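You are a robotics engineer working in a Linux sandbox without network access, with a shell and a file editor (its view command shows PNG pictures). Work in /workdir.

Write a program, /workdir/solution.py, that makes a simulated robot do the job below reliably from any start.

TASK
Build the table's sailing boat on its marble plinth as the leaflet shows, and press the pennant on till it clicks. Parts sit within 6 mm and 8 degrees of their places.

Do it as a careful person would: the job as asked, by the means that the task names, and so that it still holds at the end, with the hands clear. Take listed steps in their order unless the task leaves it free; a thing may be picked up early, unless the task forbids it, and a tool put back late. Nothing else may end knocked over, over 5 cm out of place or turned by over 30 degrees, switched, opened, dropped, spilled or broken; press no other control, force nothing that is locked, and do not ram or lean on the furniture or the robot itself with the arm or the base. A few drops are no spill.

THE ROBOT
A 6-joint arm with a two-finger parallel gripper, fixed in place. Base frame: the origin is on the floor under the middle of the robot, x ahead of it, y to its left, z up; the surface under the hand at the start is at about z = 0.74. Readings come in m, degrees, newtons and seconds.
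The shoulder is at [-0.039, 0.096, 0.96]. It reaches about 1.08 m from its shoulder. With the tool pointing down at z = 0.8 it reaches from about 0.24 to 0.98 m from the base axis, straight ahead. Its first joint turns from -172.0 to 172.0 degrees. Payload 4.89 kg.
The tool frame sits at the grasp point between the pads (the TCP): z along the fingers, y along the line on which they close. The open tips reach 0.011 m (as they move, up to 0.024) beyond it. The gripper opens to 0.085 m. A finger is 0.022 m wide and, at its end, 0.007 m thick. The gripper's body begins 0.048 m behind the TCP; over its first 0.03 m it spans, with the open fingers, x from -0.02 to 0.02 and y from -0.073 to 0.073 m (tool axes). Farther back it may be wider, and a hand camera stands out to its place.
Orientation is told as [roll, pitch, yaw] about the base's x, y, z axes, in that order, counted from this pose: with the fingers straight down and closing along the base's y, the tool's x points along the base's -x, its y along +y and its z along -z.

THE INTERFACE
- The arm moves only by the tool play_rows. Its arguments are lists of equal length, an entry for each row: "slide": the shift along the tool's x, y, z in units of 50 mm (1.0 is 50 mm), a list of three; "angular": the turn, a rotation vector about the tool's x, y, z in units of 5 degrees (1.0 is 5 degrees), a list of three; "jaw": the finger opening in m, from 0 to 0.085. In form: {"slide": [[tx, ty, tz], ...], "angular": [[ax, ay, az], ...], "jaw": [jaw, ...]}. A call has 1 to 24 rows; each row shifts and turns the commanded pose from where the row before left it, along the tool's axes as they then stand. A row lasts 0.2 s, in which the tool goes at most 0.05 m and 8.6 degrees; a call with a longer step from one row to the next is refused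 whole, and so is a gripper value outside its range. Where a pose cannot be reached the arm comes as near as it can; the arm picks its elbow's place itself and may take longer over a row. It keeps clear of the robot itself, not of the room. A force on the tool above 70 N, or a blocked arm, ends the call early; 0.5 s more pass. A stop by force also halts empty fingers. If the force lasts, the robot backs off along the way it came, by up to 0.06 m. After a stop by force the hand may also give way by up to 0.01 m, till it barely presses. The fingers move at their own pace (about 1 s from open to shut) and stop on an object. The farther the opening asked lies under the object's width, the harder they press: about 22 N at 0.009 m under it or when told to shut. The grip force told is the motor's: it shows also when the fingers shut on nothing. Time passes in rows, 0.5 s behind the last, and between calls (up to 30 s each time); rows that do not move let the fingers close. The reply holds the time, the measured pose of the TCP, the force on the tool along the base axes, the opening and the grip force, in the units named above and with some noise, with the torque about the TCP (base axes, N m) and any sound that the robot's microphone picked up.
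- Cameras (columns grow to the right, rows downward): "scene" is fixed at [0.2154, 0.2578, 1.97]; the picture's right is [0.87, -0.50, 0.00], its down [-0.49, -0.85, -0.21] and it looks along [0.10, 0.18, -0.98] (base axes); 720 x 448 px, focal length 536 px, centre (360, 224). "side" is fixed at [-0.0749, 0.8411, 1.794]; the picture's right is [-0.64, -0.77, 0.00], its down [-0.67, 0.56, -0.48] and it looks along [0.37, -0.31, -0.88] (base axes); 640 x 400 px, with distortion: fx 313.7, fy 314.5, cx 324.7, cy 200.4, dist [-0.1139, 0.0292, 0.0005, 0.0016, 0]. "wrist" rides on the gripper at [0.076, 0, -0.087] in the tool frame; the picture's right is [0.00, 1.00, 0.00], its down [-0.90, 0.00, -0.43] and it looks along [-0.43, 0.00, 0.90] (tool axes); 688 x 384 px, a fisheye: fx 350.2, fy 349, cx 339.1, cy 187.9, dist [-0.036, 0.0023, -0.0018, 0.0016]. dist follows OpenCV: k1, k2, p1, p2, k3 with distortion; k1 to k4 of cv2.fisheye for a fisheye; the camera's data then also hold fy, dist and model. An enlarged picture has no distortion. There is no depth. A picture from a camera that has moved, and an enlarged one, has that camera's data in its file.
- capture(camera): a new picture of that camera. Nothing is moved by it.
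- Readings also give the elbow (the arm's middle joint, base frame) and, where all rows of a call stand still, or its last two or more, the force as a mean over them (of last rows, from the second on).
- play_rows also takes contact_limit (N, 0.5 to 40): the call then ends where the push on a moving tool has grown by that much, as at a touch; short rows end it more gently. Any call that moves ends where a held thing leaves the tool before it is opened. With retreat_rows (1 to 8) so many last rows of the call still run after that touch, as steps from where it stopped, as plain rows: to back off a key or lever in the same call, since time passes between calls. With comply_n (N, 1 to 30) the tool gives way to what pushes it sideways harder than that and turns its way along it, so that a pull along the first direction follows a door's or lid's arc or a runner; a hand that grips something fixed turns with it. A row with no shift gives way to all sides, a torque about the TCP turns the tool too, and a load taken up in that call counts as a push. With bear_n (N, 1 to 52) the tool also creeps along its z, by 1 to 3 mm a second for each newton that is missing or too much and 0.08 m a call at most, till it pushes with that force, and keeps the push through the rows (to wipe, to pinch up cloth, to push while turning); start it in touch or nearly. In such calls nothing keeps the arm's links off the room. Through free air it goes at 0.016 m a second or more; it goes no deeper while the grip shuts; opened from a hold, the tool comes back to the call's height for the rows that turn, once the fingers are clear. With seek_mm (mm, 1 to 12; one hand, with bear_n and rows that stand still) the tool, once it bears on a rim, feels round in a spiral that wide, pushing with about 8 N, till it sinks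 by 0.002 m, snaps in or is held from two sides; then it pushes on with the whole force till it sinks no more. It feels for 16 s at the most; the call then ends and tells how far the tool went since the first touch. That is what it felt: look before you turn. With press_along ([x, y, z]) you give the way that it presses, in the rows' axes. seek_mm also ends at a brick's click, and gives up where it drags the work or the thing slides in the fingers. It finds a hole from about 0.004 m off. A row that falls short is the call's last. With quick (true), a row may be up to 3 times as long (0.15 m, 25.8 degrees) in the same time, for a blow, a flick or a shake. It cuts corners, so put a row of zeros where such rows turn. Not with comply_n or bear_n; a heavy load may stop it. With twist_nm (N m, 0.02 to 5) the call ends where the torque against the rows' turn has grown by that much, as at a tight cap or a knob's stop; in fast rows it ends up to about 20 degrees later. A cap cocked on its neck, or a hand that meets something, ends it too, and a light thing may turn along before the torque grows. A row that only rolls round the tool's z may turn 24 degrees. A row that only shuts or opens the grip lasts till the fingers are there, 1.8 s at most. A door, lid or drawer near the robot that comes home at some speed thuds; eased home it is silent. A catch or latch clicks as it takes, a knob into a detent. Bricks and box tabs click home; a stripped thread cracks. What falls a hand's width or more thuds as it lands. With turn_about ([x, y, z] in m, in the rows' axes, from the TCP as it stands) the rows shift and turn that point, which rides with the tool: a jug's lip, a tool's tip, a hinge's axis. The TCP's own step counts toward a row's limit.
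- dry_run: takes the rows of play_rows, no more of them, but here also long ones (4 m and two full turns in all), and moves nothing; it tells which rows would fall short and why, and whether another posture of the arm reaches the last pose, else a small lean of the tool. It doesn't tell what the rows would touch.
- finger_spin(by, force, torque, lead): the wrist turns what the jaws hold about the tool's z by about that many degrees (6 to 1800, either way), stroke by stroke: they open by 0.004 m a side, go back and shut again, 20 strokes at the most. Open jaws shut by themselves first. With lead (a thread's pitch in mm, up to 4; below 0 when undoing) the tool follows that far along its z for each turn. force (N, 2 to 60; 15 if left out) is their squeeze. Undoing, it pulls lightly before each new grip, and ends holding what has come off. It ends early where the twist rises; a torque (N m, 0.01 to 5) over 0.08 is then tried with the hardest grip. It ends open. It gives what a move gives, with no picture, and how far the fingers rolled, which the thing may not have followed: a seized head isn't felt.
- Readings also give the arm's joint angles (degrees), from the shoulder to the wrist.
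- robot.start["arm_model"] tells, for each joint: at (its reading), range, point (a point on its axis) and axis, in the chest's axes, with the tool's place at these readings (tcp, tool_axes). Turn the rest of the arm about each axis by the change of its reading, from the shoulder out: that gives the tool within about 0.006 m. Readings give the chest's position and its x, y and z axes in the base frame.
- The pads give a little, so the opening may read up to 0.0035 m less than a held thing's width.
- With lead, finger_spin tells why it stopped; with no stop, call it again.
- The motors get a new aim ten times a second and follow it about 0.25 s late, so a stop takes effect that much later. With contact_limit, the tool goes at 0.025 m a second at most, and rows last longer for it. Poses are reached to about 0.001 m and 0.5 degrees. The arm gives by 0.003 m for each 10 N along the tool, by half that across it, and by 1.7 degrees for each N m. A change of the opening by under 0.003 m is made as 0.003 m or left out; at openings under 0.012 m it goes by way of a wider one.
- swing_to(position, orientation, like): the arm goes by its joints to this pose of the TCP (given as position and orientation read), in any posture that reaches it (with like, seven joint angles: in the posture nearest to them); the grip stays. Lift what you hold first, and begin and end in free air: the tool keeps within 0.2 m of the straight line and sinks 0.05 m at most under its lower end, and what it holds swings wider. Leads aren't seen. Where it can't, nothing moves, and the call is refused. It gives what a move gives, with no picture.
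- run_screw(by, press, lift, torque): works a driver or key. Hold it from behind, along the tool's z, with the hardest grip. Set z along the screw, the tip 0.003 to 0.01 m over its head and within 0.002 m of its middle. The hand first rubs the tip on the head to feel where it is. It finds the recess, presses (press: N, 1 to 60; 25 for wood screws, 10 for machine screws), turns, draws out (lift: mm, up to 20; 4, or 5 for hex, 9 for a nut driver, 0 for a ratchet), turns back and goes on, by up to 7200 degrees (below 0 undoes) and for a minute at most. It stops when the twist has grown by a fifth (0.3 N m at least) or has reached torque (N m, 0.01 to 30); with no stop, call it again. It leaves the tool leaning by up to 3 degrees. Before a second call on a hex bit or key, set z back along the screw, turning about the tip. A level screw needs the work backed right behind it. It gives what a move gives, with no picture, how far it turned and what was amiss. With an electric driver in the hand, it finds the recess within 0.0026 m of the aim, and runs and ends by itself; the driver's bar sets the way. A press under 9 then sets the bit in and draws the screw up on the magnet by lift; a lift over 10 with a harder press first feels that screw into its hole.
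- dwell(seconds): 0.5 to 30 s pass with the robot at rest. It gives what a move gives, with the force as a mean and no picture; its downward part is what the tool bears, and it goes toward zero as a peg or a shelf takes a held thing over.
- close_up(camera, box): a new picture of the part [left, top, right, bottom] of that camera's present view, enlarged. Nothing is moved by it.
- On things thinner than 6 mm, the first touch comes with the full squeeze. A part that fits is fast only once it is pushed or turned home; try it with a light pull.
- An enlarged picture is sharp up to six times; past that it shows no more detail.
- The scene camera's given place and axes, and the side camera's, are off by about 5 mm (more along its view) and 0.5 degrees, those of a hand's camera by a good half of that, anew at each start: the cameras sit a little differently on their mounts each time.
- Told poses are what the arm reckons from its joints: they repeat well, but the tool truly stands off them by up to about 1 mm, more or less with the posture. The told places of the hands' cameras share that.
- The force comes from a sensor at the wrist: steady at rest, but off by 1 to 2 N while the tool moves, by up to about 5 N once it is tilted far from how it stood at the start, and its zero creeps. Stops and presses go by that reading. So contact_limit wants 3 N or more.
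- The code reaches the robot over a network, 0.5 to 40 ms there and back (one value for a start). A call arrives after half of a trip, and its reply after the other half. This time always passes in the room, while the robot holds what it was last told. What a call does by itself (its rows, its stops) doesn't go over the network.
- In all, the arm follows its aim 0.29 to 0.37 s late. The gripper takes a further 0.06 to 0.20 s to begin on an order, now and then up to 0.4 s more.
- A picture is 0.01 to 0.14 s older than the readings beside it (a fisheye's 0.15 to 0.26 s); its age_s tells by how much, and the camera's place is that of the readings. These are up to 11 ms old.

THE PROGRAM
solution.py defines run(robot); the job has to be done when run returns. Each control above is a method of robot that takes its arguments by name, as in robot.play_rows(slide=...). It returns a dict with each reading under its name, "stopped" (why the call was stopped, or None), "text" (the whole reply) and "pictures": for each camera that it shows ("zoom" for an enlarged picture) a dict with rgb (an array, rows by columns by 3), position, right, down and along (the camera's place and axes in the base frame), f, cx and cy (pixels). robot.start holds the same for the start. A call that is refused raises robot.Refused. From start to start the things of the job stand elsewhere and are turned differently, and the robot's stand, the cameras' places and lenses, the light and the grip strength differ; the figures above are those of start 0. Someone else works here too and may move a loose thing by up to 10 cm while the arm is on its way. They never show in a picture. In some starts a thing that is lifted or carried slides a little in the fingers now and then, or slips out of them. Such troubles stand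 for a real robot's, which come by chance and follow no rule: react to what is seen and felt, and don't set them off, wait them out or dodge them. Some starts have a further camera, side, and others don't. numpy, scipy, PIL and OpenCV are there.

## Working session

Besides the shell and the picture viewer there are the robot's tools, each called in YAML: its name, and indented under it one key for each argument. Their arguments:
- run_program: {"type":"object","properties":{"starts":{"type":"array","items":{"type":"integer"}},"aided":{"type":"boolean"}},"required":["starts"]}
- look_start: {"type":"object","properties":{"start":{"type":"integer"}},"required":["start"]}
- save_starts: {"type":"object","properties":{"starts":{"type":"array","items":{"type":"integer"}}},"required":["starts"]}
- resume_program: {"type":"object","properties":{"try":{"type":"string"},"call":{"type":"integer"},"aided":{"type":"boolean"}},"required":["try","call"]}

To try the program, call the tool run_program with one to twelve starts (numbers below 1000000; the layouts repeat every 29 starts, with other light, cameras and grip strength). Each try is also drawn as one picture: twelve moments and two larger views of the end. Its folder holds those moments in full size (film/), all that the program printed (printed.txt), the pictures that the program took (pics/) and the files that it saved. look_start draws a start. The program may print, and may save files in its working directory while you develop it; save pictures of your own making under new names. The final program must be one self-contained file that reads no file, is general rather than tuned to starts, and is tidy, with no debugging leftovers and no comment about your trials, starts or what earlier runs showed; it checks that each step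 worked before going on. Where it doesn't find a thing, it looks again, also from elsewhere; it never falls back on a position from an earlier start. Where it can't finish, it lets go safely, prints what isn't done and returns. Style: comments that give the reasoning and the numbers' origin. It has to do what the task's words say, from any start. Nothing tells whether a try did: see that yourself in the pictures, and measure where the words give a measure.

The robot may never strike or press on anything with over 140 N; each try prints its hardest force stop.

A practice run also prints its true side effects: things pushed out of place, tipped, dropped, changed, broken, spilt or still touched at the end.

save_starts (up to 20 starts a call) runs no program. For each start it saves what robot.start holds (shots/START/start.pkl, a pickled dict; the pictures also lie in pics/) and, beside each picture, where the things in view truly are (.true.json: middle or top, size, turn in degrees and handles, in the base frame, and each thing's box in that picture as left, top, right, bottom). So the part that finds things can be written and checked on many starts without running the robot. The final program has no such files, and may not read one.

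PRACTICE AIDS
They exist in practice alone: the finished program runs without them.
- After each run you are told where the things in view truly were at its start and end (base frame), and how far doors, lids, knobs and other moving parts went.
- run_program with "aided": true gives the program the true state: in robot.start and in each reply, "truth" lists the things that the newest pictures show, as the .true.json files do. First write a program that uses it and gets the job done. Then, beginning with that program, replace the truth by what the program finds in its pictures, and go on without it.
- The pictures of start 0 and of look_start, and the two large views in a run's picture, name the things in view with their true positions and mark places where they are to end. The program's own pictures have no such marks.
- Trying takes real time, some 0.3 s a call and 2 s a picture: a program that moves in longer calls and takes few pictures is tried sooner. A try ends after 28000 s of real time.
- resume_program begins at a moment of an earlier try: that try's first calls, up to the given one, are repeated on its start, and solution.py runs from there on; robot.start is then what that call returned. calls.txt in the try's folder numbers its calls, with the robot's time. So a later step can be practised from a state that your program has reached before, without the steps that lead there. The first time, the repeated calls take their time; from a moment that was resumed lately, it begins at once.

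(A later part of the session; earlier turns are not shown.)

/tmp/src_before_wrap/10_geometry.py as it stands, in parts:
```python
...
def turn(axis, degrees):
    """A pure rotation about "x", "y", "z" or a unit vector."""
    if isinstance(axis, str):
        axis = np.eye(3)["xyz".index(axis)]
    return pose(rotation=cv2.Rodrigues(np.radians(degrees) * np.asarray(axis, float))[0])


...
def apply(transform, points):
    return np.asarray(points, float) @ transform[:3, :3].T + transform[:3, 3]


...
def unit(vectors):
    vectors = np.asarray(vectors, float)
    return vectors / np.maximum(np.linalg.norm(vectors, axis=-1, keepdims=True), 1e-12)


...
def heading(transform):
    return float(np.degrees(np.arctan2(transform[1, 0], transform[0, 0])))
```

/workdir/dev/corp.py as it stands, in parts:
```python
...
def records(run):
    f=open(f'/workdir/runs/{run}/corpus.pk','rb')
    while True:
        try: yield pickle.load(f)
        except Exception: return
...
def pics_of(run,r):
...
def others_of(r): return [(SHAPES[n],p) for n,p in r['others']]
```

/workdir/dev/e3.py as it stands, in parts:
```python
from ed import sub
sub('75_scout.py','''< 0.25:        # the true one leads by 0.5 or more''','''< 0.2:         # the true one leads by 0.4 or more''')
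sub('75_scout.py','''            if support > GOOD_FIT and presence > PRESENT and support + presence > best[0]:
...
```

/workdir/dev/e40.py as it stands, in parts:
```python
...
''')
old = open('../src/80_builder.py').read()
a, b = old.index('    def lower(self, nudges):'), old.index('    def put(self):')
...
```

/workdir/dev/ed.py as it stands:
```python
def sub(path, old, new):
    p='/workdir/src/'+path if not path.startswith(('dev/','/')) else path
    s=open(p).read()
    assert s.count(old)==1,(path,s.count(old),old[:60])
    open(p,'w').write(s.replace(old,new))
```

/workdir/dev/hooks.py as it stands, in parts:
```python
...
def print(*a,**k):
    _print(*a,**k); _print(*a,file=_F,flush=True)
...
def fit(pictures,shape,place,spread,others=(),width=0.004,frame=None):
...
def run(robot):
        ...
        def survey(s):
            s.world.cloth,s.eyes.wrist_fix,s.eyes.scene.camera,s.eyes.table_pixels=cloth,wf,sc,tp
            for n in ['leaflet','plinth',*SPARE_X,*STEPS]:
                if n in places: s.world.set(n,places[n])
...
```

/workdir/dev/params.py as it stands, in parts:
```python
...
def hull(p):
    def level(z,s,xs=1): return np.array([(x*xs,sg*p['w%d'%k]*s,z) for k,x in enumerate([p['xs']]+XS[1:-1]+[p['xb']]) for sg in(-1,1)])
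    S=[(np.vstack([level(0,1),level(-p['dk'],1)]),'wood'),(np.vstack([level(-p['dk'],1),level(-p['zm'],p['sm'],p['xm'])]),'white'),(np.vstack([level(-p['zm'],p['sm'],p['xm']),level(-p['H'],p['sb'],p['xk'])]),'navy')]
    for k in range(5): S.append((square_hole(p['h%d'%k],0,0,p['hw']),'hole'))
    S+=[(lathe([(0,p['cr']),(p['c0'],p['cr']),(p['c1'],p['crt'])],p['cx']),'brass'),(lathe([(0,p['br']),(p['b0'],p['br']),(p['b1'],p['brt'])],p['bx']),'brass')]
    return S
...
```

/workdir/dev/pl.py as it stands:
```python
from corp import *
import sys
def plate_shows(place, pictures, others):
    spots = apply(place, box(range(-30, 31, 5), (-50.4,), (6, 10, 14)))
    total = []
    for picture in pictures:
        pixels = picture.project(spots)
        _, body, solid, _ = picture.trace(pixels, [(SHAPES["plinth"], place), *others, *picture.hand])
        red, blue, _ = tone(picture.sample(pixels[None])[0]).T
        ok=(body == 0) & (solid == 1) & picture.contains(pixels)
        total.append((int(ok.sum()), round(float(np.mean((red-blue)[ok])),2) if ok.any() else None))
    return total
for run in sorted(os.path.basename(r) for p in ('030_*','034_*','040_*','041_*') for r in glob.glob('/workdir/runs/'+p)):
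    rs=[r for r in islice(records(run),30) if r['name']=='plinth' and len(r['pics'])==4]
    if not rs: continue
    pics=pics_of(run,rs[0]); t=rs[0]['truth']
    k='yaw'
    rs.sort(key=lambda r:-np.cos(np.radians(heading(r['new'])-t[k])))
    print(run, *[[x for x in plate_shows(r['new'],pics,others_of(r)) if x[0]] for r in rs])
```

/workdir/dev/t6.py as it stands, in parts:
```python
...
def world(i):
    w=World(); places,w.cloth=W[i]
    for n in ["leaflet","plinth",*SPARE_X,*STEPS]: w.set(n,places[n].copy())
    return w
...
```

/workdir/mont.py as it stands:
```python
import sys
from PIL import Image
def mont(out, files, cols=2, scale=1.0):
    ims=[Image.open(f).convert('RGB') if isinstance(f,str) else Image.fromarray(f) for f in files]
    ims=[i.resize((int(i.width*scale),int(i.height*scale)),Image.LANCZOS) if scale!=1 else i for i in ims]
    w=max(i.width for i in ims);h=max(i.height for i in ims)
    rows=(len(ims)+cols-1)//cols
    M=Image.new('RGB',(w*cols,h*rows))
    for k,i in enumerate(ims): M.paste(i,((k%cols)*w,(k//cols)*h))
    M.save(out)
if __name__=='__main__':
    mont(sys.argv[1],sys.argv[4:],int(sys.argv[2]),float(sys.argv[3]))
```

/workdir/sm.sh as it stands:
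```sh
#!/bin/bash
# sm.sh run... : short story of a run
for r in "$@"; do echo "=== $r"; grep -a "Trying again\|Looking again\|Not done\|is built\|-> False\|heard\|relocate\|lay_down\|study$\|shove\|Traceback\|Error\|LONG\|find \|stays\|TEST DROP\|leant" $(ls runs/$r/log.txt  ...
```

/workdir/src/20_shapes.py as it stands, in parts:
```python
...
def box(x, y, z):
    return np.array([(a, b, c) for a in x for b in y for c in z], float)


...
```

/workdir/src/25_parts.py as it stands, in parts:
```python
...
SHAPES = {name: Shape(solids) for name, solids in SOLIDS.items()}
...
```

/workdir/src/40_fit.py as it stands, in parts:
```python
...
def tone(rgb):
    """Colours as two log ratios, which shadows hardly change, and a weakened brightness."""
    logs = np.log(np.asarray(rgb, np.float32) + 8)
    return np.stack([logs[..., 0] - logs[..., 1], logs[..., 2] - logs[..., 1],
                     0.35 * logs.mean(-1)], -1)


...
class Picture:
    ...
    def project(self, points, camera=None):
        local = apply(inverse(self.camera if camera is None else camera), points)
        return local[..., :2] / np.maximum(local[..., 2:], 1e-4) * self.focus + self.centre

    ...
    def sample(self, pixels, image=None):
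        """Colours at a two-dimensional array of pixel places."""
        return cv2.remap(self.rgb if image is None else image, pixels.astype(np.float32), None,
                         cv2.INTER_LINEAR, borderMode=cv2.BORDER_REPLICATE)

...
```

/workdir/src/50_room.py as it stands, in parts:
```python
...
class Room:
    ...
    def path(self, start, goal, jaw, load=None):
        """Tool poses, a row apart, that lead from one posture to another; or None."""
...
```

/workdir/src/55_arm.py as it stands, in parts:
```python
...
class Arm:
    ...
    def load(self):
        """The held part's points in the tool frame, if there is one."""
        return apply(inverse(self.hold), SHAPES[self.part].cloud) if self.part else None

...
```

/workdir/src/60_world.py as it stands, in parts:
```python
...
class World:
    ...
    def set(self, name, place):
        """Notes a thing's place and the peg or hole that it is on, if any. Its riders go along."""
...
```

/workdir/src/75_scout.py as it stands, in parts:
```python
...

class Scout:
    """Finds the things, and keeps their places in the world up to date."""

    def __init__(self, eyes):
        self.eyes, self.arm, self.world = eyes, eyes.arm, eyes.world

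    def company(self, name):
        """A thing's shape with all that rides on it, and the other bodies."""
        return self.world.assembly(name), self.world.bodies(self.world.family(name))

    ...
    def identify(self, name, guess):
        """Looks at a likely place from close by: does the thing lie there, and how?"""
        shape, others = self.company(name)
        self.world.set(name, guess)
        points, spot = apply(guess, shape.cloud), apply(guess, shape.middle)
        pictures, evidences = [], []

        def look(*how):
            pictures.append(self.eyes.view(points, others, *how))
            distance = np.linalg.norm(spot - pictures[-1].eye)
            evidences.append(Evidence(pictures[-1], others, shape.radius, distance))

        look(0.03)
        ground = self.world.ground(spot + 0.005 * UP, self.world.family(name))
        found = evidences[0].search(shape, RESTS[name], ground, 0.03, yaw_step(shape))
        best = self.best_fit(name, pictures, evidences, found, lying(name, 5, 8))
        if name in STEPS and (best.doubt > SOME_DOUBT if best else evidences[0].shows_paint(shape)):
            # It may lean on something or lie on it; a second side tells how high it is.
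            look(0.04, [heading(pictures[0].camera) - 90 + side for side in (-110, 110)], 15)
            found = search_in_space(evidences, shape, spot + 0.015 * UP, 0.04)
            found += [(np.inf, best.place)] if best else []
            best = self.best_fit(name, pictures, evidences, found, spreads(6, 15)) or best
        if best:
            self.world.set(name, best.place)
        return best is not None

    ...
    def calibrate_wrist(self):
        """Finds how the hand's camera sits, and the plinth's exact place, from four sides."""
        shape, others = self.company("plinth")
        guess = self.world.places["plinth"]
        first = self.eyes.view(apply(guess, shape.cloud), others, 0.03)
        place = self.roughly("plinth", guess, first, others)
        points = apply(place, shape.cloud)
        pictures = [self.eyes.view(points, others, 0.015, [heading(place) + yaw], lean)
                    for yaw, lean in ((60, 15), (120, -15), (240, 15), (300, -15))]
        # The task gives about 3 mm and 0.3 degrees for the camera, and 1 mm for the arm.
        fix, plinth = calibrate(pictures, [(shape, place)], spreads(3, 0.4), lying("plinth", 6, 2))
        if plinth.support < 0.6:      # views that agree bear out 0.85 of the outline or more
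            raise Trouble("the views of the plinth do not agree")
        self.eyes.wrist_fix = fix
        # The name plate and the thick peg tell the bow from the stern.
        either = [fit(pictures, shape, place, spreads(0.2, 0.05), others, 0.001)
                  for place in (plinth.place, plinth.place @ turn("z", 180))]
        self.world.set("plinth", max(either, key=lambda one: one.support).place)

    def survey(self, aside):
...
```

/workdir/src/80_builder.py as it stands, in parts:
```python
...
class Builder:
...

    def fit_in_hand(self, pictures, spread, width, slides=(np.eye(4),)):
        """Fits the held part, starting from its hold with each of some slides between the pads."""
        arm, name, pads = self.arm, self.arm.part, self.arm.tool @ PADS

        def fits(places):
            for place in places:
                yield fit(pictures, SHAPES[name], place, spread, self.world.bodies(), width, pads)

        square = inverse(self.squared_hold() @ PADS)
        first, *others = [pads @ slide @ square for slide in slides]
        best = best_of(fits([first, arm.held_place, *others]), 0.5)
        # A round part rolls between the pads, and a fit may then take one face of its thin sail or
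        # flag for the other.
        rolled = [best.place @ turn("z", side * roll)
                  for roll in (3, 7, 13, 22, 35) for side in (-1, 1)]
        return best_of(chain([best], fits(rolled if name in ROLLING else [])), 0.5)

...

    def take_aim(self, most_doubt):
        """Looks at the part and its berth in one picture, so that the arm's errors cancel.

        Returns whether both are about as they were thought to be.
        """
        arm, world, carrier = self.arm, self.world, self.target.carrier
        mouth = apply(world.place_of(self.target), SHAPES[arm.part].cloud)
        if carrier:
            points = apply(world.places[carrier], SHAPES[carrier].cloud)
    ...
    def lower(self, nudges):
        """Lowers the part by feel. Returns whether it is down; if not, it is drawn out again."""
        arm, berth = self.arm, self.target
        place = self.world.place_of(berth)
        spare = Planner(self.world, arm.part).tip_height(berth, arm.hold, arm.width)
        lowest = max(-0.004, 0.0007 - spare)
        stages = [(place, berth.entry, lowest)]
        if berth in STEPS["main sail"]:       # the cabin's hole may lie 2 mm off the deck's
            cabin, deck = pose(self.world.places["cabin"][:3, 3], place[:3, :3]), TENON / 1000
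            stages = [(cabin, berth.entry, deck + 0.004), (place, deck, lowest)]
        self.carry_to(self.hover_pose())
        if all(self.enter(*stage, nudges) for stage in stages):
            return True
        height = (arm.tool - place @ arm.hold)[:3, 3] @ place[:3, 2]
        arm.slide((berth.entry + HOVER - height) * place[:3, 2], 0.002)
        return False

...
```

```bash
cd /workdir/dev; sed -n 40,144p ../src/20_shapes.py
```

```text
    return np.vstack([start + ring, end + ring])


def plate(outline, thickness):
    """A flat piece in the boat's middle plane, from (x, z) corners."""
    return np.array([(x, y, z) for x, z in outline for y in (-thickness / 2, thickness / 2)])


def ring_pieces(radius, tube, count, sides=12):
    """A torus round z, as convex pieces."""
    around = np.arange(sides) * 2 * np.pi / sides
    reach, height = radius + tube * np.cos(around), tube * np.sin(around)
    cuts = [np.c_[reach * np.cos(a), reach * np.sin(a), height]
            for a in np.arange(count + 1) * 2 * np.pi / count]
    return [np.vstack(pair) for pair in zip(cuts, cuts[1:])]


def square_hole(x, y, z, width):
    """The mouth of a hole, as a dark patch that stands a hair above the surface."""
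    return box((x - width / 2, x + width / 2), (y - width / 2, y + width / 2), (z + 0.01, z + 0.04))


def round_hole(x, z, radius):
    return lathe([(z + 0.01, radius), (z + 0.04, radius)], x)


class Shape:
    """Painted convex solids, with what is needed to cast rays and to draw outlines."""

    def __init__(self, solids):
        corners, planes, edges, self.first_plane = [], [], [], []
        corner_count = plane_count = 0
        for number, (points, _) in enumerate(solids):
            hull = ConvexHull(points / 1000)
            _, kept, face = np.unique(np.round(hull.equations, 5) + 0.0, axis=0,
                                      return_index=True, return_inverse=True)
            face = face.ravel() + plane_count
            for one, triangle in enumerate(hull.simplices):
                for opposite, other in enumerate(hull.neighbors[one]):
                    if face[one] < face[other]:
                        ends = np.delete(triangle, opposite) + corner_count
                        edges.append((*ends, face[one], face[other], number))
            self.first_plane.append(plane_count)
            corners.append(hull.points)
            planes.append(hull.equations[kept])
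            corner_count += len(points)
            plane_count += len(kept)
        self.solids = corners
        self.first_corner = np.cumsum([0] + [len(points) for points in corners[:-1]])
        self.corners = np.vstack(corners)
        self.planes = np.vstack(planes)
        self.edges = np.array(edges)
        self.paints = np.array([PAINT[paint] for _, paint in solids])
        self.low, self.high = self.corners.min(0), self.corners.max(0)
        self.middle = (self.low + self.high) / 2
        self.radius = float(np.linalg.norm(self.corners - self.middle, axis=1).max())

    def cast(self, origin, rays):
        """For unit rays in the shape's frame: how far each goes, and which solid it meets."""
        reach, solid = np.full(len(rays), np.inf), np.zeros(len(rays), int)
        to_middle = self.middle - origin
        near = np.flatnonzero(to_middle @ to_middle - (rays @ to_middle) ** 2 < self.radius ** 2)
        gap = -(self.planes[:, :3] @ origin + self.planes[:, 3])
        for begin in range(0, len(near), 2000):
            chosen = near[begin:begin + 2000]
            slope = rays[chosen] @ self.planes[:, :3].T
            slope[slope == 0] = 1e-12
            meets = gap / slope
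            enter = np.maximum.reduceat(np.where(slope < 0, meets, -np.inf), self.first_plane, 1)
            leave = np.minimum.reduceat(np.where(slope > 0, meets, np.inf), self.first_plane, 1)
            enter[(enter >= leave) | (enter < 0)] = np.inf
            reach[chosen], solid[chosen] = enter.min(1), enter.argmin(1)
        return reach, solid

    def rim(self, eye):
        """The edges that bound each solid as seen from a point in the shape's frame."""
        facing = self.planes[:, :3] @ eye + self.planes[:, 3] > 0
        return self.edges[facing[self.edges[:, 2]] != facing[self.edges[:, 3]]]

    def resting(self, down):
        """The pose on z = 0 in which the given direction of the shape points down."""
        rotation = tipping(down, -UP)
        x, y, _ = apply(rotation, self.middle)
        return shifted(rotation, (-x, -y, -apply(rotation, self.corners)[:, 2].min()))

    @cached_property
    def cloud(self):
        """Points on the outside, about 3 mm apart (more on large things), for clearances."""
        return self.surface(max(0.003, self.radius / 35))

    @cached_property
    def fine_cloud(self):
        return self.surface(max(0.001, self.radius / 130))

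    def surface(self, spacing):
        found = []
        for points in self.solids:
            for a, b, c in points[ConvexHull(points).simplices]:
                steps = int(np.linalg.norm([b - a, c - a, c - b], axis=1).max() / spacing) + 1
                i, j = np.triu_indices(steps + 1)
                found.append(a + np.outer(i, b - a) / steps + np.outer(j - i, c - a) / steps)
        found = np.vstack(found)
        return found[np.unique(np.round(found / spacing), axis=0, return_index=True)[1]]
```

```bash
cd /workdir/dev; sed -i "s|(6, 10, 14)))|(6, 10, 14)) / 1000)|" pl.py; PYTHONPATH=.:$PYTHONPATH python pl.py
```

```text
030_start30 [(39, 0.65), (26, 0.1)] [(31, 0.07), (39, 0.13)]
030_start35 [(39, 0.74), (39, 0.08)] [(39, 0.16), (39, 0.18)]
030_start44 [(39, 0.49), (39, 0.05)] [(39, 0.08), (39, 0.12)]
030_start45 [(39, 0.63), (39, 0.13)] [(39, 0.17), (39, 0.22)]
030_start46 [(39, 0.58), (39, 0.04)] [(39, 0.12), (39, 0.13)]
030_start47 [(39, 0.82), (39, 0.19)] [(39, 0.24), (39, 0.27)]
030_start48 [(39, 0.48), (39, 0.01)] [(39, 0.09), (39, 0.11)]
030_start58 [(39, 0.56), (39, 0.12)] [(39, 0.15), (39, 0.19)]
030_start59 [(39, 0.75), (39, 0.18)] [(24, 0.13), (39, 0.2)]
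030_start60 [(39, 0.69), (39, 0.1)] [(39, 0.15), (39, 0.19)]
030_start61 [(39, 0.68), (39, 0.01)] [(39, 0.1), (39, 0.11)]
030_start62 [(39, 0.82), (39, 0.16)] [(39, 0.23), (39, 0.26)]
034_start30 [(39, 0.65), (26, 0.1)] [(31, 0.07), (39, 0.13)]
034_start63 [(39, 0.57), (39, 0.09)] [(39, 0.14), (39, 0.17)]
034_start64 [(39, 0.59), (39, -0.1)] [(39, 0.0), (39, -0.02)]
034_start65 [(39, 0.56), (39, 0.09)] [(39, 0.15), (39, 0.18)]
034_start66 [(39, 0.57), (39, 0.11)] [(39, 0.17), (39, 0.2)]
034_start67 [(39, 0.68), (39, 0.12)] [(39, 0.17), (39, 0.2)]
040_start68 [(39, 0.65), (39, 0.07)] [(39, 0.14), (39, 0.16)]
040_start69 [(39, 0.77), (39, 0.15)] [(39, 0.12), (39, 0.2)]
040_start70 [(39, 0.66), (39, 0.05)] [(39, 0.11), (39, 0.13)]
040_start71 [(39, 0.23), (39, 0.03)] [(39, 0.09), (39, 0.11)]
040_start72 [(39, 0.55), (39, 0.16)] [(39, 0.2), (39, 0.26)]
040_start73 [(39, 0.72), (39, 0.16)] [(39, 0.22), (39, 0.26)]
040_start74 [(39, 0.67), (39, 0.11)] [(39, 0.18), (39, 0.22)]
040_start75 [(39, 0.79), (39, 0.16)] [(39, 0.24), (39, 0.28)]
040_start76 [(39, 0.63), (39, 0.06)] [(39, 0.16), (39, 0.17)]
040_start77 [(39, 0.72), (39, 0.11)] [(39, 0.16), (39, 0.18)]
040_start87 [(39, 0.66), (39, 0.03)] [(39, 0.09), (39, 0.11)]
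040_start88 [(39, 0.65), (39, 0.13)] [(39, 0.12), (39, 0.19)]
041_start69 [(39, 0.77), (39, 0.15)] [(39, 0.12), (39, 0.2)]
041_start77 [(39, 0.72), (39, 0.13)] [(39, 0.16), (39, 0.18)]
041_start89 [(39, 0.66), (39, 0.07)] [(39, 0.14), (26, 0.17)]
041_start90 [(39, 0.7), (39, 0.06)] [(39, 0.13), (39, 0.15)]
041_start91 [(39, 0.58), (39, 0.02)] [(39, 0.09), (39, 0.12)]
041_start92 [(39, 0.69), (39, 0.17)] [(39, 0.2), (39, 0.26)]
041_start93 [(39, 0.74), (39, 0.07)] [(39, 0.15), (39, 0.17)]
041_start94 [(39, 0.65), (39, 0.08)] [(39, 0.13), (39, 0.17)]
041_start95 [(39, 0.55), (39, 0.1)] [(39, 0.17), (39, 0.2)]
041_start96 [(39, 0.71), (39, 0.11)] [(39, 0.2), (39, 0.21)]
041_start97 [(39, 0.66), (39, 0.03)] [(39, 0.09), (39, 0.11)]
041_start98 [(39, 0.59), (39, -0.04)] [(39, -0.03), (39, 0.02)]
```

```bash
cd /workdir/dev; cat > pl.py <<'EOF'
from corp import *
import sys
def plate_shows(place, picture):
    def mean_tone(xs):
        spots = apply(place, box(xs, (-50.4,), (6, 10, 14)) / 1000)
        return np.median(tone(picture.sample(picture.project(spots)[None])[0]), axis=0)
    if unit(picture.eye - place[:3, 3]) @ place[:3, 1] > -0.4: return None
    return round(float(min(np.linalg.norm(mean_tone(side*np.arange(20,33,2)) - mean_tone(side*np.arange(38,51,2))) for side in (-1,1))),2)
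for run in sorted(os.path.basename(r) for p in ('030_*','034_*','040_*','041_*') for r in glob.glob('/workdir/runs/'+p)):
    rs=[r for r in islice(records(run),30) if r['name']=='plinth' and len(r['pics'])==4]
    if not rs: continue
    pics=pics_of(run,rs[0]); t=rs[0]['truth']
    rs.sort(key=lambda r:-np.cos(np.radians(heading(r['new'])-t['yaw'])))
    print(run, *[[x for p in pics if (x:=plate_shows(r['new'],p)) is not None] for r in rs], [round(fit(pics,SHAPES['plinth'],r['new'],r['spread'],others_of(r),.001).proof,3) for r in rs])
EOF
PYTHONPATH=.:$PYTHONPATH python pl.py; cd ..; python mont.py v/a.png 1 0.72 runs/040_start71/f019_plinth.jpg
```

```text
030_start30 [0.41] [0.0] [np.float64(2.722), np.float64(2.597)]
030_start35 [0.47] [] [np.float64(3.07), np.float64(3.019)]
030_start44 [0.32] [0.01] [np.float64(3.003), np.float64(2.744)]
030_start45 [0.38] [0.01] [np.float64(3.071), np.float64(2.848)]
030_start46 [0.4] [0.01] [np.float64(3.073), np.float64(2.761)]
030_start47 [0.43] [0.0] [np.float64(2.971), np.float64(2.835)]
030_start48 [0.36] [0.0] [np.float64(3.102), np.float64(2.866)]
030_start58 [0.36] [0.01] [np.float64(3.116), np.float64(2.898)]
030_start59 [0.41] [0.01] [np.float64(2.698), np.float64(2.559)]
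030_start60 [0.42] [0.01] [np.float64(3.044), np.float64(2.79)]
030_start61 [0.44] [0.01] [np.float64(3.136), np.float64(2.836)]
030_start62 [0.45] [0.0] [np.float64(2.991), np.float64(2.761)]
034_start30 [0.41] [0.01] [np.float64(2.775), np.float64(2.604)]
034_start63 [0.37] [0.01] [np.float64(3.096), np.float64(2.865)]
034_start64 [0.46] [] [np.float64(3.017), np.float64(2.95)]
034_start65 [0.36] [0.0] [np.float64(3.071), np.float64(2.777)]
034_start66 [0.34] [0.0] [np.float64(3.023), np.float64(2.789)]
034_start67 [0.42] [0.01] [np.float64(3.068), np.float64(2.843)]
040_start68 [0.41] [0.01] [np.float64(2.993), np.float64(2.762)]
040_start69 [0.45] [0.0] [np.float64(2.748), np.float64(2.668)]
040_start70 [0.44] [0.0] [np.float64(2.988), np.float64(2.782)]
040_start71 [0.19] [0.01] [np.float64(2.97), np.float64(2.716)]
040_start72 [0.33] [0.0] [np.float64(3.13), np.float64(2.871)]
040_start73 [0.38] [0.01] [np.float64(3.026), np.float64(2.712)]
040_start74 [0.38] [0.01] [np.float64(3.005), np.float64(2.799)]
040_start75 [0.43] [0.01] [np.float64(2.983), np.float64(2.766)]
040_start76 [0.39] [0.01] [np.float64(3.009), np.float64(2.779)]
040_start77 [0.42] [0.01] [np.float64(3.006), np.float64(2.863)]
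040_start87 [0.44] [0.01] [np.float64(3.059), np.float64(2.815)]
040_start88 [0.41] [0.0] [np.float64(2.663), np.float64(2.433)]
041_start69 [0.45] [0.01] [np.float64(2.732), np.float64(2.662)]
041_start77 [0.43] [0.01] [np.float64(3.048), np.float64(2.876)]
041_start89 [0.42] [0.01] [np.float64(3.013), np.float64(2.761)]
041_start90 [0.44] [0.01] [np.float64(3.013), np.float64(2.718)]
041_start91 [0.4] [0.0] [np.float64(3.1), np.float64(2.809)]
041_start92 [0.4] [0.01] [np.float64(3.104), np.float64(2.876)]
041_start93 [0.47] [] [np.float64(3.006), np.float64(2.906)]
041_start94 [0.42] [0.01] [np.float64(3.001), np.float64(2.773)]
041_start95 [0.34] [0.01] [np.float64(3.038), np.float64(2.757)]
041_start96 [0.42] [0.01] [np.float64(3.038), np.float64(2.815)]
041_start97 [0.44] [0.01] [np.float64(2.982), np.float64(2.731)]
041_start98 [0.46] [0.0] [np.float64(2.693), np.float64(2.63)]
```

View /workdir/v/a.png

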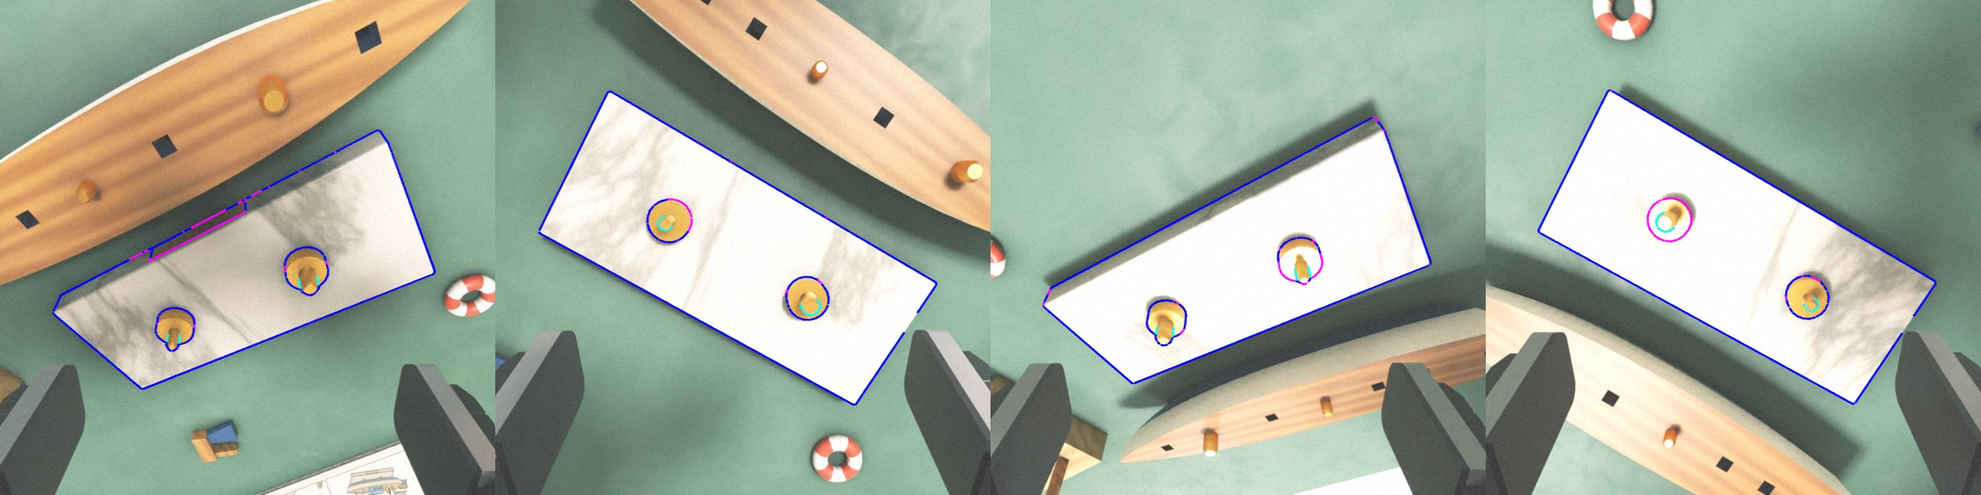

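```bash
cd /workdir; python - <<'EOF'
import glob,json,os,numpy as np,pickle
for run in sorted(glob.glob('runs/0[1-4]*')):
    first={};last={}
    fs=sorted(glob.glob(run+'/pics/*.true.json'),key=lambda f:int(os.path.basename(f).split('_')[0]))
    out=[]
    for f in fs:
        d=json.load(open(f)); ts=d if isinstance(d,list) else d.get('things',d.get('truth',[]))
        for t in ts:
            if 'centre' not in t: continue
            n=t['name']; o=last.get(n); last[n]=t
            if o and (n in('marble plinth','sail block','fittings block','leaflet') or int(os.path.basename(f).split('_')[0])<45) and np.linalg.norm(np.subtract(t['centre'],o['centre']))>.008:
                out.append((os.path.basename(f)[:3],n,np.round(np.subtract(t['centre'],o['centre'])*1000).tolist(),t['yaw']-o['yaw']))
    if out: print(run,out[:4])
print(len(fs))
EOF
ls runs/041_start94/pics | head; grep -a "AUDIT moved\|was not as it had" runs/0[34]*/log.txt | grep -av "during rudder\|during jib" | cut -c1-150
```

```text
0
000_scene.json
000_scene.png
000_side.json
000_side.png
000_wrist.json
000_wrist.png
003_scene.json
003_scene.png
007_zoom.json
007_zoom.png
runs/030_start58/log.txt:Trying again, as the main sail was not as it had been seen.
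runs/036_start64/log.txt:Trying again, as the cabin was not as it had been seen.
runs/036_start64/log.txt:Trying again, as the cabin was not as it had been seen.
runs/037_start64/log.txt:Trying again, as the cabin was not as it had been seen.
runs/039_start64/log.txt:Trying again, as the wheel was not as it had been seen.
runs/040_start69/log.txt:Trying again, as the jib was not as it had been seen.
runs/040_start73/log.txt:Trying again, as the cabin was not as it had been seen.
runs/040_start77/log.txt:Trying again, as the mizzen was not as it had been seen.
runs/040_start77/log.txt:Trying again, as the jib was not as it had been seen.
runs/040_start77/log.txt:Trying again, as the main sail was not as it had been seen.
runs/041_start93/log.txt:Trying again, as the wheel was not as it had been seen.
runs/041_start94/log.txt:[ 32    82]    AUDIT moved hull [-55.  81.   0.] since 31 during None
runs/041_start98/log.txt:[145   224]    AUDIT moved plinth [-2.  0.  0.] since 144 during hull
```

```bash
cd /workdir/dev; cat > mv.py <<'EOF'
from corp import *
# jumps of a thing's truth between two records while no earlier build step touched it
for run in sorted(os.path.basename(r) for r in glob.glob('/workdir/runs/0[1-4]*') if os.path.exists(r+'/corpus.pk')):
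    last={}; touched=set(); out=[]
    for r in records(run):
        t=r.get('truth'); n=r['name']
        if 'take_aim' in r.get('stack',[]) and 'fit_in_hand' in r['stack']: touched.add(n)
        if not t or 'centre' not in t: continue
        o=last.get(n); last[n]=t
        if o and n not in touched and np.linalg.norm(np.subtract(t['centre'],o['centre']))>.008:
            out.append((t.get('call'),n,np.round(np.subtract(t['centre'],o['centre'])*1000).tolist(),t['yaw']-o['yaw']))
    if out: print(run,out[:4])
EOF
PYTHONPATH=.:$PYTHONPATH python mv.py; sed -n '/AUDIT moved hull/,/build hull/p' ../runs/041_start94/log.txt | grep -av presence | cut -c1-150 | head -40
```

```text
030_start45 [(None, 'wheel', [-71.0, 16.0, 0.0], 7.0)]
030_start47 [(None, 'wheel', [62.0, -48.0, 0.0], -1.0)]
034_start30 [(None, 'lifebuoy', [43.0, -41.0, 0.0], 19.0)]
034_start66 [(None, 'hull', [-6.0, -76.0, 0.0], -5.0)]
035_start64 [(None, 'cabin', [23.0, 12.0, 0.0], 64.0), (None, 'cabin', [1.0, 16.0, 0.0], -315.0), (None, 'cabin', [-4.0, -18.0, 0.0], 309.0), (None, 'cabin', [-7.0, -8.0, 0.0], -22.0)]
038_start58 [(None, 'pennant', [-417.0, 223.0, -36.0], 9.0)]
039_start64 [(None, 'wheel', [7.0, 237.0, 0.0], 12.0), (None, 'wheel', [20.0, -58.0, 2.0], 250.0)]
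040_start69 [(None, 'jib', [48.0, -12.0, 0.0], -15.0), (None, 'fittings block', [40.0, -7.0, 0.0], -15.0), (None, 'pennant', [29.0, -16.0, 0.0], -16.0)]
040_start73 [(None, 'cabin', [61.0, -61.0, 0.0], 12.0)]
040_start74 [(None, 'wheel', [5.0, -24.0, 0.0], -133.0)]
040_start76 [(None, 'rudder', [21.0, -7.0, 0.0], -1.0), (None, 'rudder', [-4.0, -40.0, 0.0], 20.0)]
040_start77 [(None, 'hull', [94.0, 29.0, 0.0], -2.0), (None, 'wheel', [8.0, -13.0, 2.0], 50.0), (None, 'jib', [-74.0, 91.0, -87.0], -52.0)]
040_start87 [(None, 'lifebuoy', [344.0, -157.0, 0.0], -45.0)]
041_start93 [(141, 'lifebuoy', [2.0, -35.0, 0.0], 15.0)]
041_start94 [(44, 'hull', [-55.0, 81.0, 0.0], 1.0)]
[ 32    82]    AUDIT moved hull [-55.  81.   0.] since 31 during None
[ 34    83]    fit#49 lifebuoy q=0.83 d=0.21 moved [-0.16  0.33  0.43] [ 0.66 -0.78  0.98] err [0.03 0.11 0.59]
[ 34    83]    fit#50 lifebuoy q=0.83 d=0.27 moved [-0.32 -0.15  0.43] [0.83 0.63 0.97] err [0.03 0.11 0.59]
[ 34    83]    fit#51 lifebuoy q=0.84 d=0.21 moved [0.21 0.88 0.4 ] [-0.7   0.81  0.97] err [0.04 0.12 0.56]
[ 34    83]    fit#52 lifebuoy q=0.83 d=0.27 moved [0.33 0.16 0.43] [-0.79 -0.65  0.99] err [0.03 0.11 0.6 ]
[ 34    83]    fit#53 lifebuoy q=0.43 d=0.56 moved [-0.13 -0.38  0.28] [-0.2   1.62 -0.48] err [0.05 0.15 0.44]
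[ 34    83]   identify -> True
[ 34    83]  find rudder
[ 34    83]   identify rudder
[ 37    90]    fit#54 rudder q=0.84 d=0.26 moved [ 0.07  0.57 -0.68] [-0.29  2.25  0.18] err [-0.39  0.25  0.48]
[ 37    90]    fit#55 rudder q=0.15 d=0.84 moved [-1.    0.49 -0.42] [0.32 1.24 3.43] err [-4.    8.25 15.51]
[ 37    90]    fit#56 rudder q=0.15 d=0.92 moved [0.1  0.35 1.24] [ 0.28 -0.66 -0.38] err [-7.98  8.33 19.16]
[ 37    90]    fit#57 rudder q=0.15 d=0.82 moved [ 1.08 -0.06  0.81] [ 0.05 -0.04 -0.19] err [-0.09 -2.73 -0.01]
[ 37    90]    fit#58 rudder q=0.25 d=0.77 moved [-0.6   3.49 -0.26] [-0.35  0.77  6.24] err [-7.35 12.65 15.5 ]
[ 37    90]   identify -> True
[ 37    90]  find wheel
[ 37    90]   identify wheel
[ 40    97]    fit#59 wheel q=0.93 d=0.06 moved [-0.17  0.06 -0.76] [ 2.94  0.18 -0.19] err [-1.15 -0.26  0.05]
[ 40    97]    fit#60 wheel q=0.37 d=0.59 moved [1.62 1.31 0.86] [ 3.78 -4.42  0.55] err [ 0.22 -1.25  1.3 ]
[ 40    97]    fit#61 wheel q=0.31 d=0.64 moved [ 0.04 -0.62 -0.06] [ 2.16 -0.23  0.12] err [ 0.49 -2.88 -0.48]
[ 40    97]    fit#62 wheel q=0.35 d=0.74 moved [-0.5  -0.5  -1.69] [ 0.13  2.52 -1.53] err [-1.14  1.05  4.23]
[ 40    97]    fit#63 wheel q=0.31 d=0.69 moved [ 0.17 -0.29 -0.61] [-3.41 -3.29  0.19] err [-1.66  0.11  1.44]
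[ 40    97]   identify -> True
[ 40    97] build hull
```

```bash
cd /workdir/dev; cat > e1.py <<'EOF'
from ed import sub
sub('75_scout.py', '''class Scout:
''', '''def name_plate(place, pictures):
    """How plainly the pictures show the plinth's name plate; below zero if it is not there.

    Even in deep shadow its ends stand out from the marble by 0.2; plain marble varies by 0.02.
    """
    def shade(picture, xs):
        spots = apply(place, box(xs, (-50.4,), (6, 10, 14)) / 1000)
        return np.median(tone(picture.sample(picture.project(spots)[None])[0]), axis=0)

    inner = np.arange(20, 33, 2)
    return sum(min(np.linalg.norm(shade(picture, end * inner) - shade(picture, end * (inner + 18)))
                   for end in (-1, 1)) - 0.1
               for picture in pictures if unit(picture.eye - place[:3, 3]) @ place[:3, 1] < -0.4)


class Scout:
''')
sub('75_scout.py', '''        self.eyes, self.arm, self.world = eyes, eyes.arm, eyes.world
''', '''        self.eyes, self.arm, self.world = eyes, eyes.arm, eyes.world
        self.bow = None           # the way in which the plinth points
''')
sub('75_scout.py', '''        if best:
            self.world.set(name, best.place)
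''', '''        if best:      # one view cannot tell the plinth's ends apart, but no push turns it round
            backward = name == "plinth" and best.place[:3, 0] @ self.bow < 0
            self.world.set(name, best.place @ turn("z", 180 * backward))
''')
sub('75_scout.py', '''        self.world.set("plinth", max(either, key=lambda one: one.support).place)
''', '''        place = max(either, key=lambda one: one.proof + name_plate(one.place, pictures)).place
        self.world.set("plinth", place)
        self.bow = place[:3, 0]
''')
sub('80_builder.py', '''        lowest = max(-0.004, 0.0007 - spare)
''', '''        # It goes a little past its place, to be sure of touching; 2 N on the stern rock the hull.
        lowest = max(-0.002 if berth.carrier else -0.004, 0.0007 - spare)
''')
EOF
PYTHONPATH=.:$PYTHONPATH python e1.py; cd ..; awk 'length>100' src/*.py; sed -i "s/            for n in \['leaflet','plinth',\*SPARE_X,\*STEPS\]:/            s.scout.bow=places['plinth'][:3,0]\n&/" dev/hooks.py; ./sm.sh 041_start98 | grep -av "enter ->\|lower ->\|study$" | head -80; ./sm.sh 041_start9[2-7]
```

```text
=== 041_start98
[ 63   129]  take_aim -> False
[201   292]  lay_down
[396   525]  lay_down
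Trying again, as the hull has slipped out of the fingers.
[426   581]   relocate hull
Trying again, as the fingers slipped off at the hull.
[529   722]  take_aim -> False
[622   832]  lay_down
[765  1014]  lay_down
[929  1223]  lay_down
[1085  1430]  lay_down
[1268  1655]  lay_down
[1440  1869]  lay_down
[1452  1896]   identify -> False
[1484  1958]  take_aim -> False
[1497  1992]  study -> False
[1497  1992]  lay_down
Trying again, as the hull has slipped out of the fingers.
[1559  2117]   relocate hull
[1567  2132]    measure -> False
Trying again, as the grip failed at the hull.
Trying again, as the hull has slipped out of the fingers.
[1718  2332]  lay_down
[1910  2569]  lay_down
Not done, as the hull would not go in its place. Not in place: hull, cabin, lifebuoy, wheel, rudder, mizzen, jib, main sail, pennant.
=== 041_start9[2-7]
runs/041_start92/log.txt:[ 26    53]  find hull
runs/041_start92/log.txt:[ 29    73]  find cabin
runs/041_start92/log.txt:[ 32    79]  find lifebuoy
runs/041_start92/log.txt:[ 35    85]  find rudder
runs/041_start92/log.txt:[ 38    93]  find wheel
runs/041_start92/log.txt:[132   241]  take_aim -> False
runs/041_start92/log.txt:[132   241]  study
runs/041_start92/log.txt:[175   319]  take_aim -> False
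runs/041_start92/log.txt:[175   319]  study
runs/041_start92/log.txt:[509   826]  . 2  [ 443.1  416.6 1026.5] F [-0.1, 1.3, 13.0] w 0.0 heard: snap
runs/041_start92/log.txt:The boat is built, and its pennant has clicked.
runs/041_start93/log.txt:[ 25    47]  find hull
runs/041_start93/log.txt:[ 28    66]  find cabin
runs/041_start93/log.txt:[ 31    72]  find lifebuoy
runs/041_start93/log.txt:[ 34    79]  find rudder
runs/041_start93/log.txt:[ 37    86]  find wheel
runs/041_start93/log.txt:Trying again, as the lifebuoy has slipped out of the fingers.
runs/041_start93/log.txt:[134   230]  find lifebuoy
runs/041_start93/log.txt:[214   357]   relocate wheel
runs/041_start93/log.txt:[223   376]    measure -> False
runs/041_start93/log.txt:[226   378]    identify -> False
runs/041_start93/log.txt:[226   378]    find wheel
runs/041_start93/log.txt:Trying again, as the wheel was not as it had been seen.
runs/041_start93/log.txt:Trying again, as the rudder has slipped out of the fingers.
runs/041_start93/log.txt:[285   465]  find rudder
runs/041_start93/log.txt:Trying again, as the jib needs another hold.
runs/041_start93/log.txt:[426   667]  take_aim -> False
runs/041_start93/log.txt:[426   667]  study
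runs/041_start93/log.txt:[542   832]  . 2  [ 606.9 -318.9 1026.2] F [0.0, 0.4, 13.8] w 0.0 heard: snap
runs/041_start93/log.txt:The boat is built, and its pennant has clicked.
runs/041_start94/log.txt:[ 25    47]  find hull
runs/041_start94/log.txt:[ 28    69]  find cabin
runs/041_start94/log.txt:[ 31    76]  find lifebuoy
runs/041_start94/log.txt:[ 34    83]  find rudder
runs/041_start94/log.txt:[ 37    90]  find wheel
runs/041_start94/log.txt:[ 44   102]   measure -> False
runs/041_start94/log.txt:[ 44   102]   find hull
runs/041_start94/log.txt:[179   313]  take_aim -> False
runs/041_start94/log.txt:[179   313]  study
runs/041_start94/log.txt:[219   386]  take_aim -> False
runs/041_start94/log.txt:[219   386]  study
runs/041_start94/log.txt:[444   717]  . 2  [ 474.6  451.6 1026.7] F [-0.5, 0.4, 13.4] w 0.0 heard: snap
runs/041_start94/log.txt:The boat is built, and its pennant has clicked.
runs/041_start95/log.txt:[ 25    47]  find hull
runs/041_start95/log.txt:[ 28    70]  find cabin
runs/041_start95/log.txt:[ 31    75]  find lifebuoy
runs/041_start95/log.txt:[ 34    81]  find rudder
runs/041_start95/log.txt:[ 37    86]  find wheel
runs/041_start95/log.txt:[204   328]  take_aim -> False
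runs/041_start95/log.txt:[204   328]  study
runs/041_start95/log.txt:[211   338]   LONG FIRST ROW (0.0541572094174121, 0.4646914456471864) [ 66.6  65.3  30.8  55.8 128.  115.5] [0.36 0
runs/041_start95/log.txt:[369   560]  take_aim -> False
runs/041_start95/log.txt:[369   560]  study
runs/041_start95/log.txt:[485   724]  . 2  [ 369.4  487.7 1026. ] F [-0.8, 0.6, 15.0] w 0.0 heard: snap
runs/041_start95/log.txt:The boat is built, and its pennant has clicked.
runs/041_start96/log.txt:[ 25    51]  find hull
runs/041_start96/log.txt:[ 28    72]  find cabin
runs/041_start96/log.txt:[ 31    79]  find lifebuoy
runs/041_start96/log.txt:[ 34    86]  find rudder
runs/041_start96/log.txt:[ 37    91]  find wheel
runs/041_start96/log.txt:[170   286]  take_aim -> False
runs/041_start96/log.txt:[170   286]  study
runs/041_start96/log.txt:[435   701]  . 2  [ 441.1  417.  1026.3] F [-0.3, 0.2, 13.6] w 0.0 heard: snap
runs/041_start96/log.txt:The boat is built, and its pennant has clicked.
runs/041_start97/log.txt:[ 25    52]  find hull
runs/041_start97/log.txt:[ 28    71]  find cabin
runs/041_start97/log.txt:[ 31    76]  find lifebuoy
runs/041_start97/log.txt:[ 34    82]  find rudder
runs/041_start97/log.txt:[ 37    87]  find wheel
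runs/041_start97/log.txt:[441   685]  . 2  [ 477.1  452.8 1025.9] F [-0.9, -0.1, 17.5] w 0.0 heard: snap
runs/041_start97/log.txt:The boat is built, and its pennant has clicked.
```

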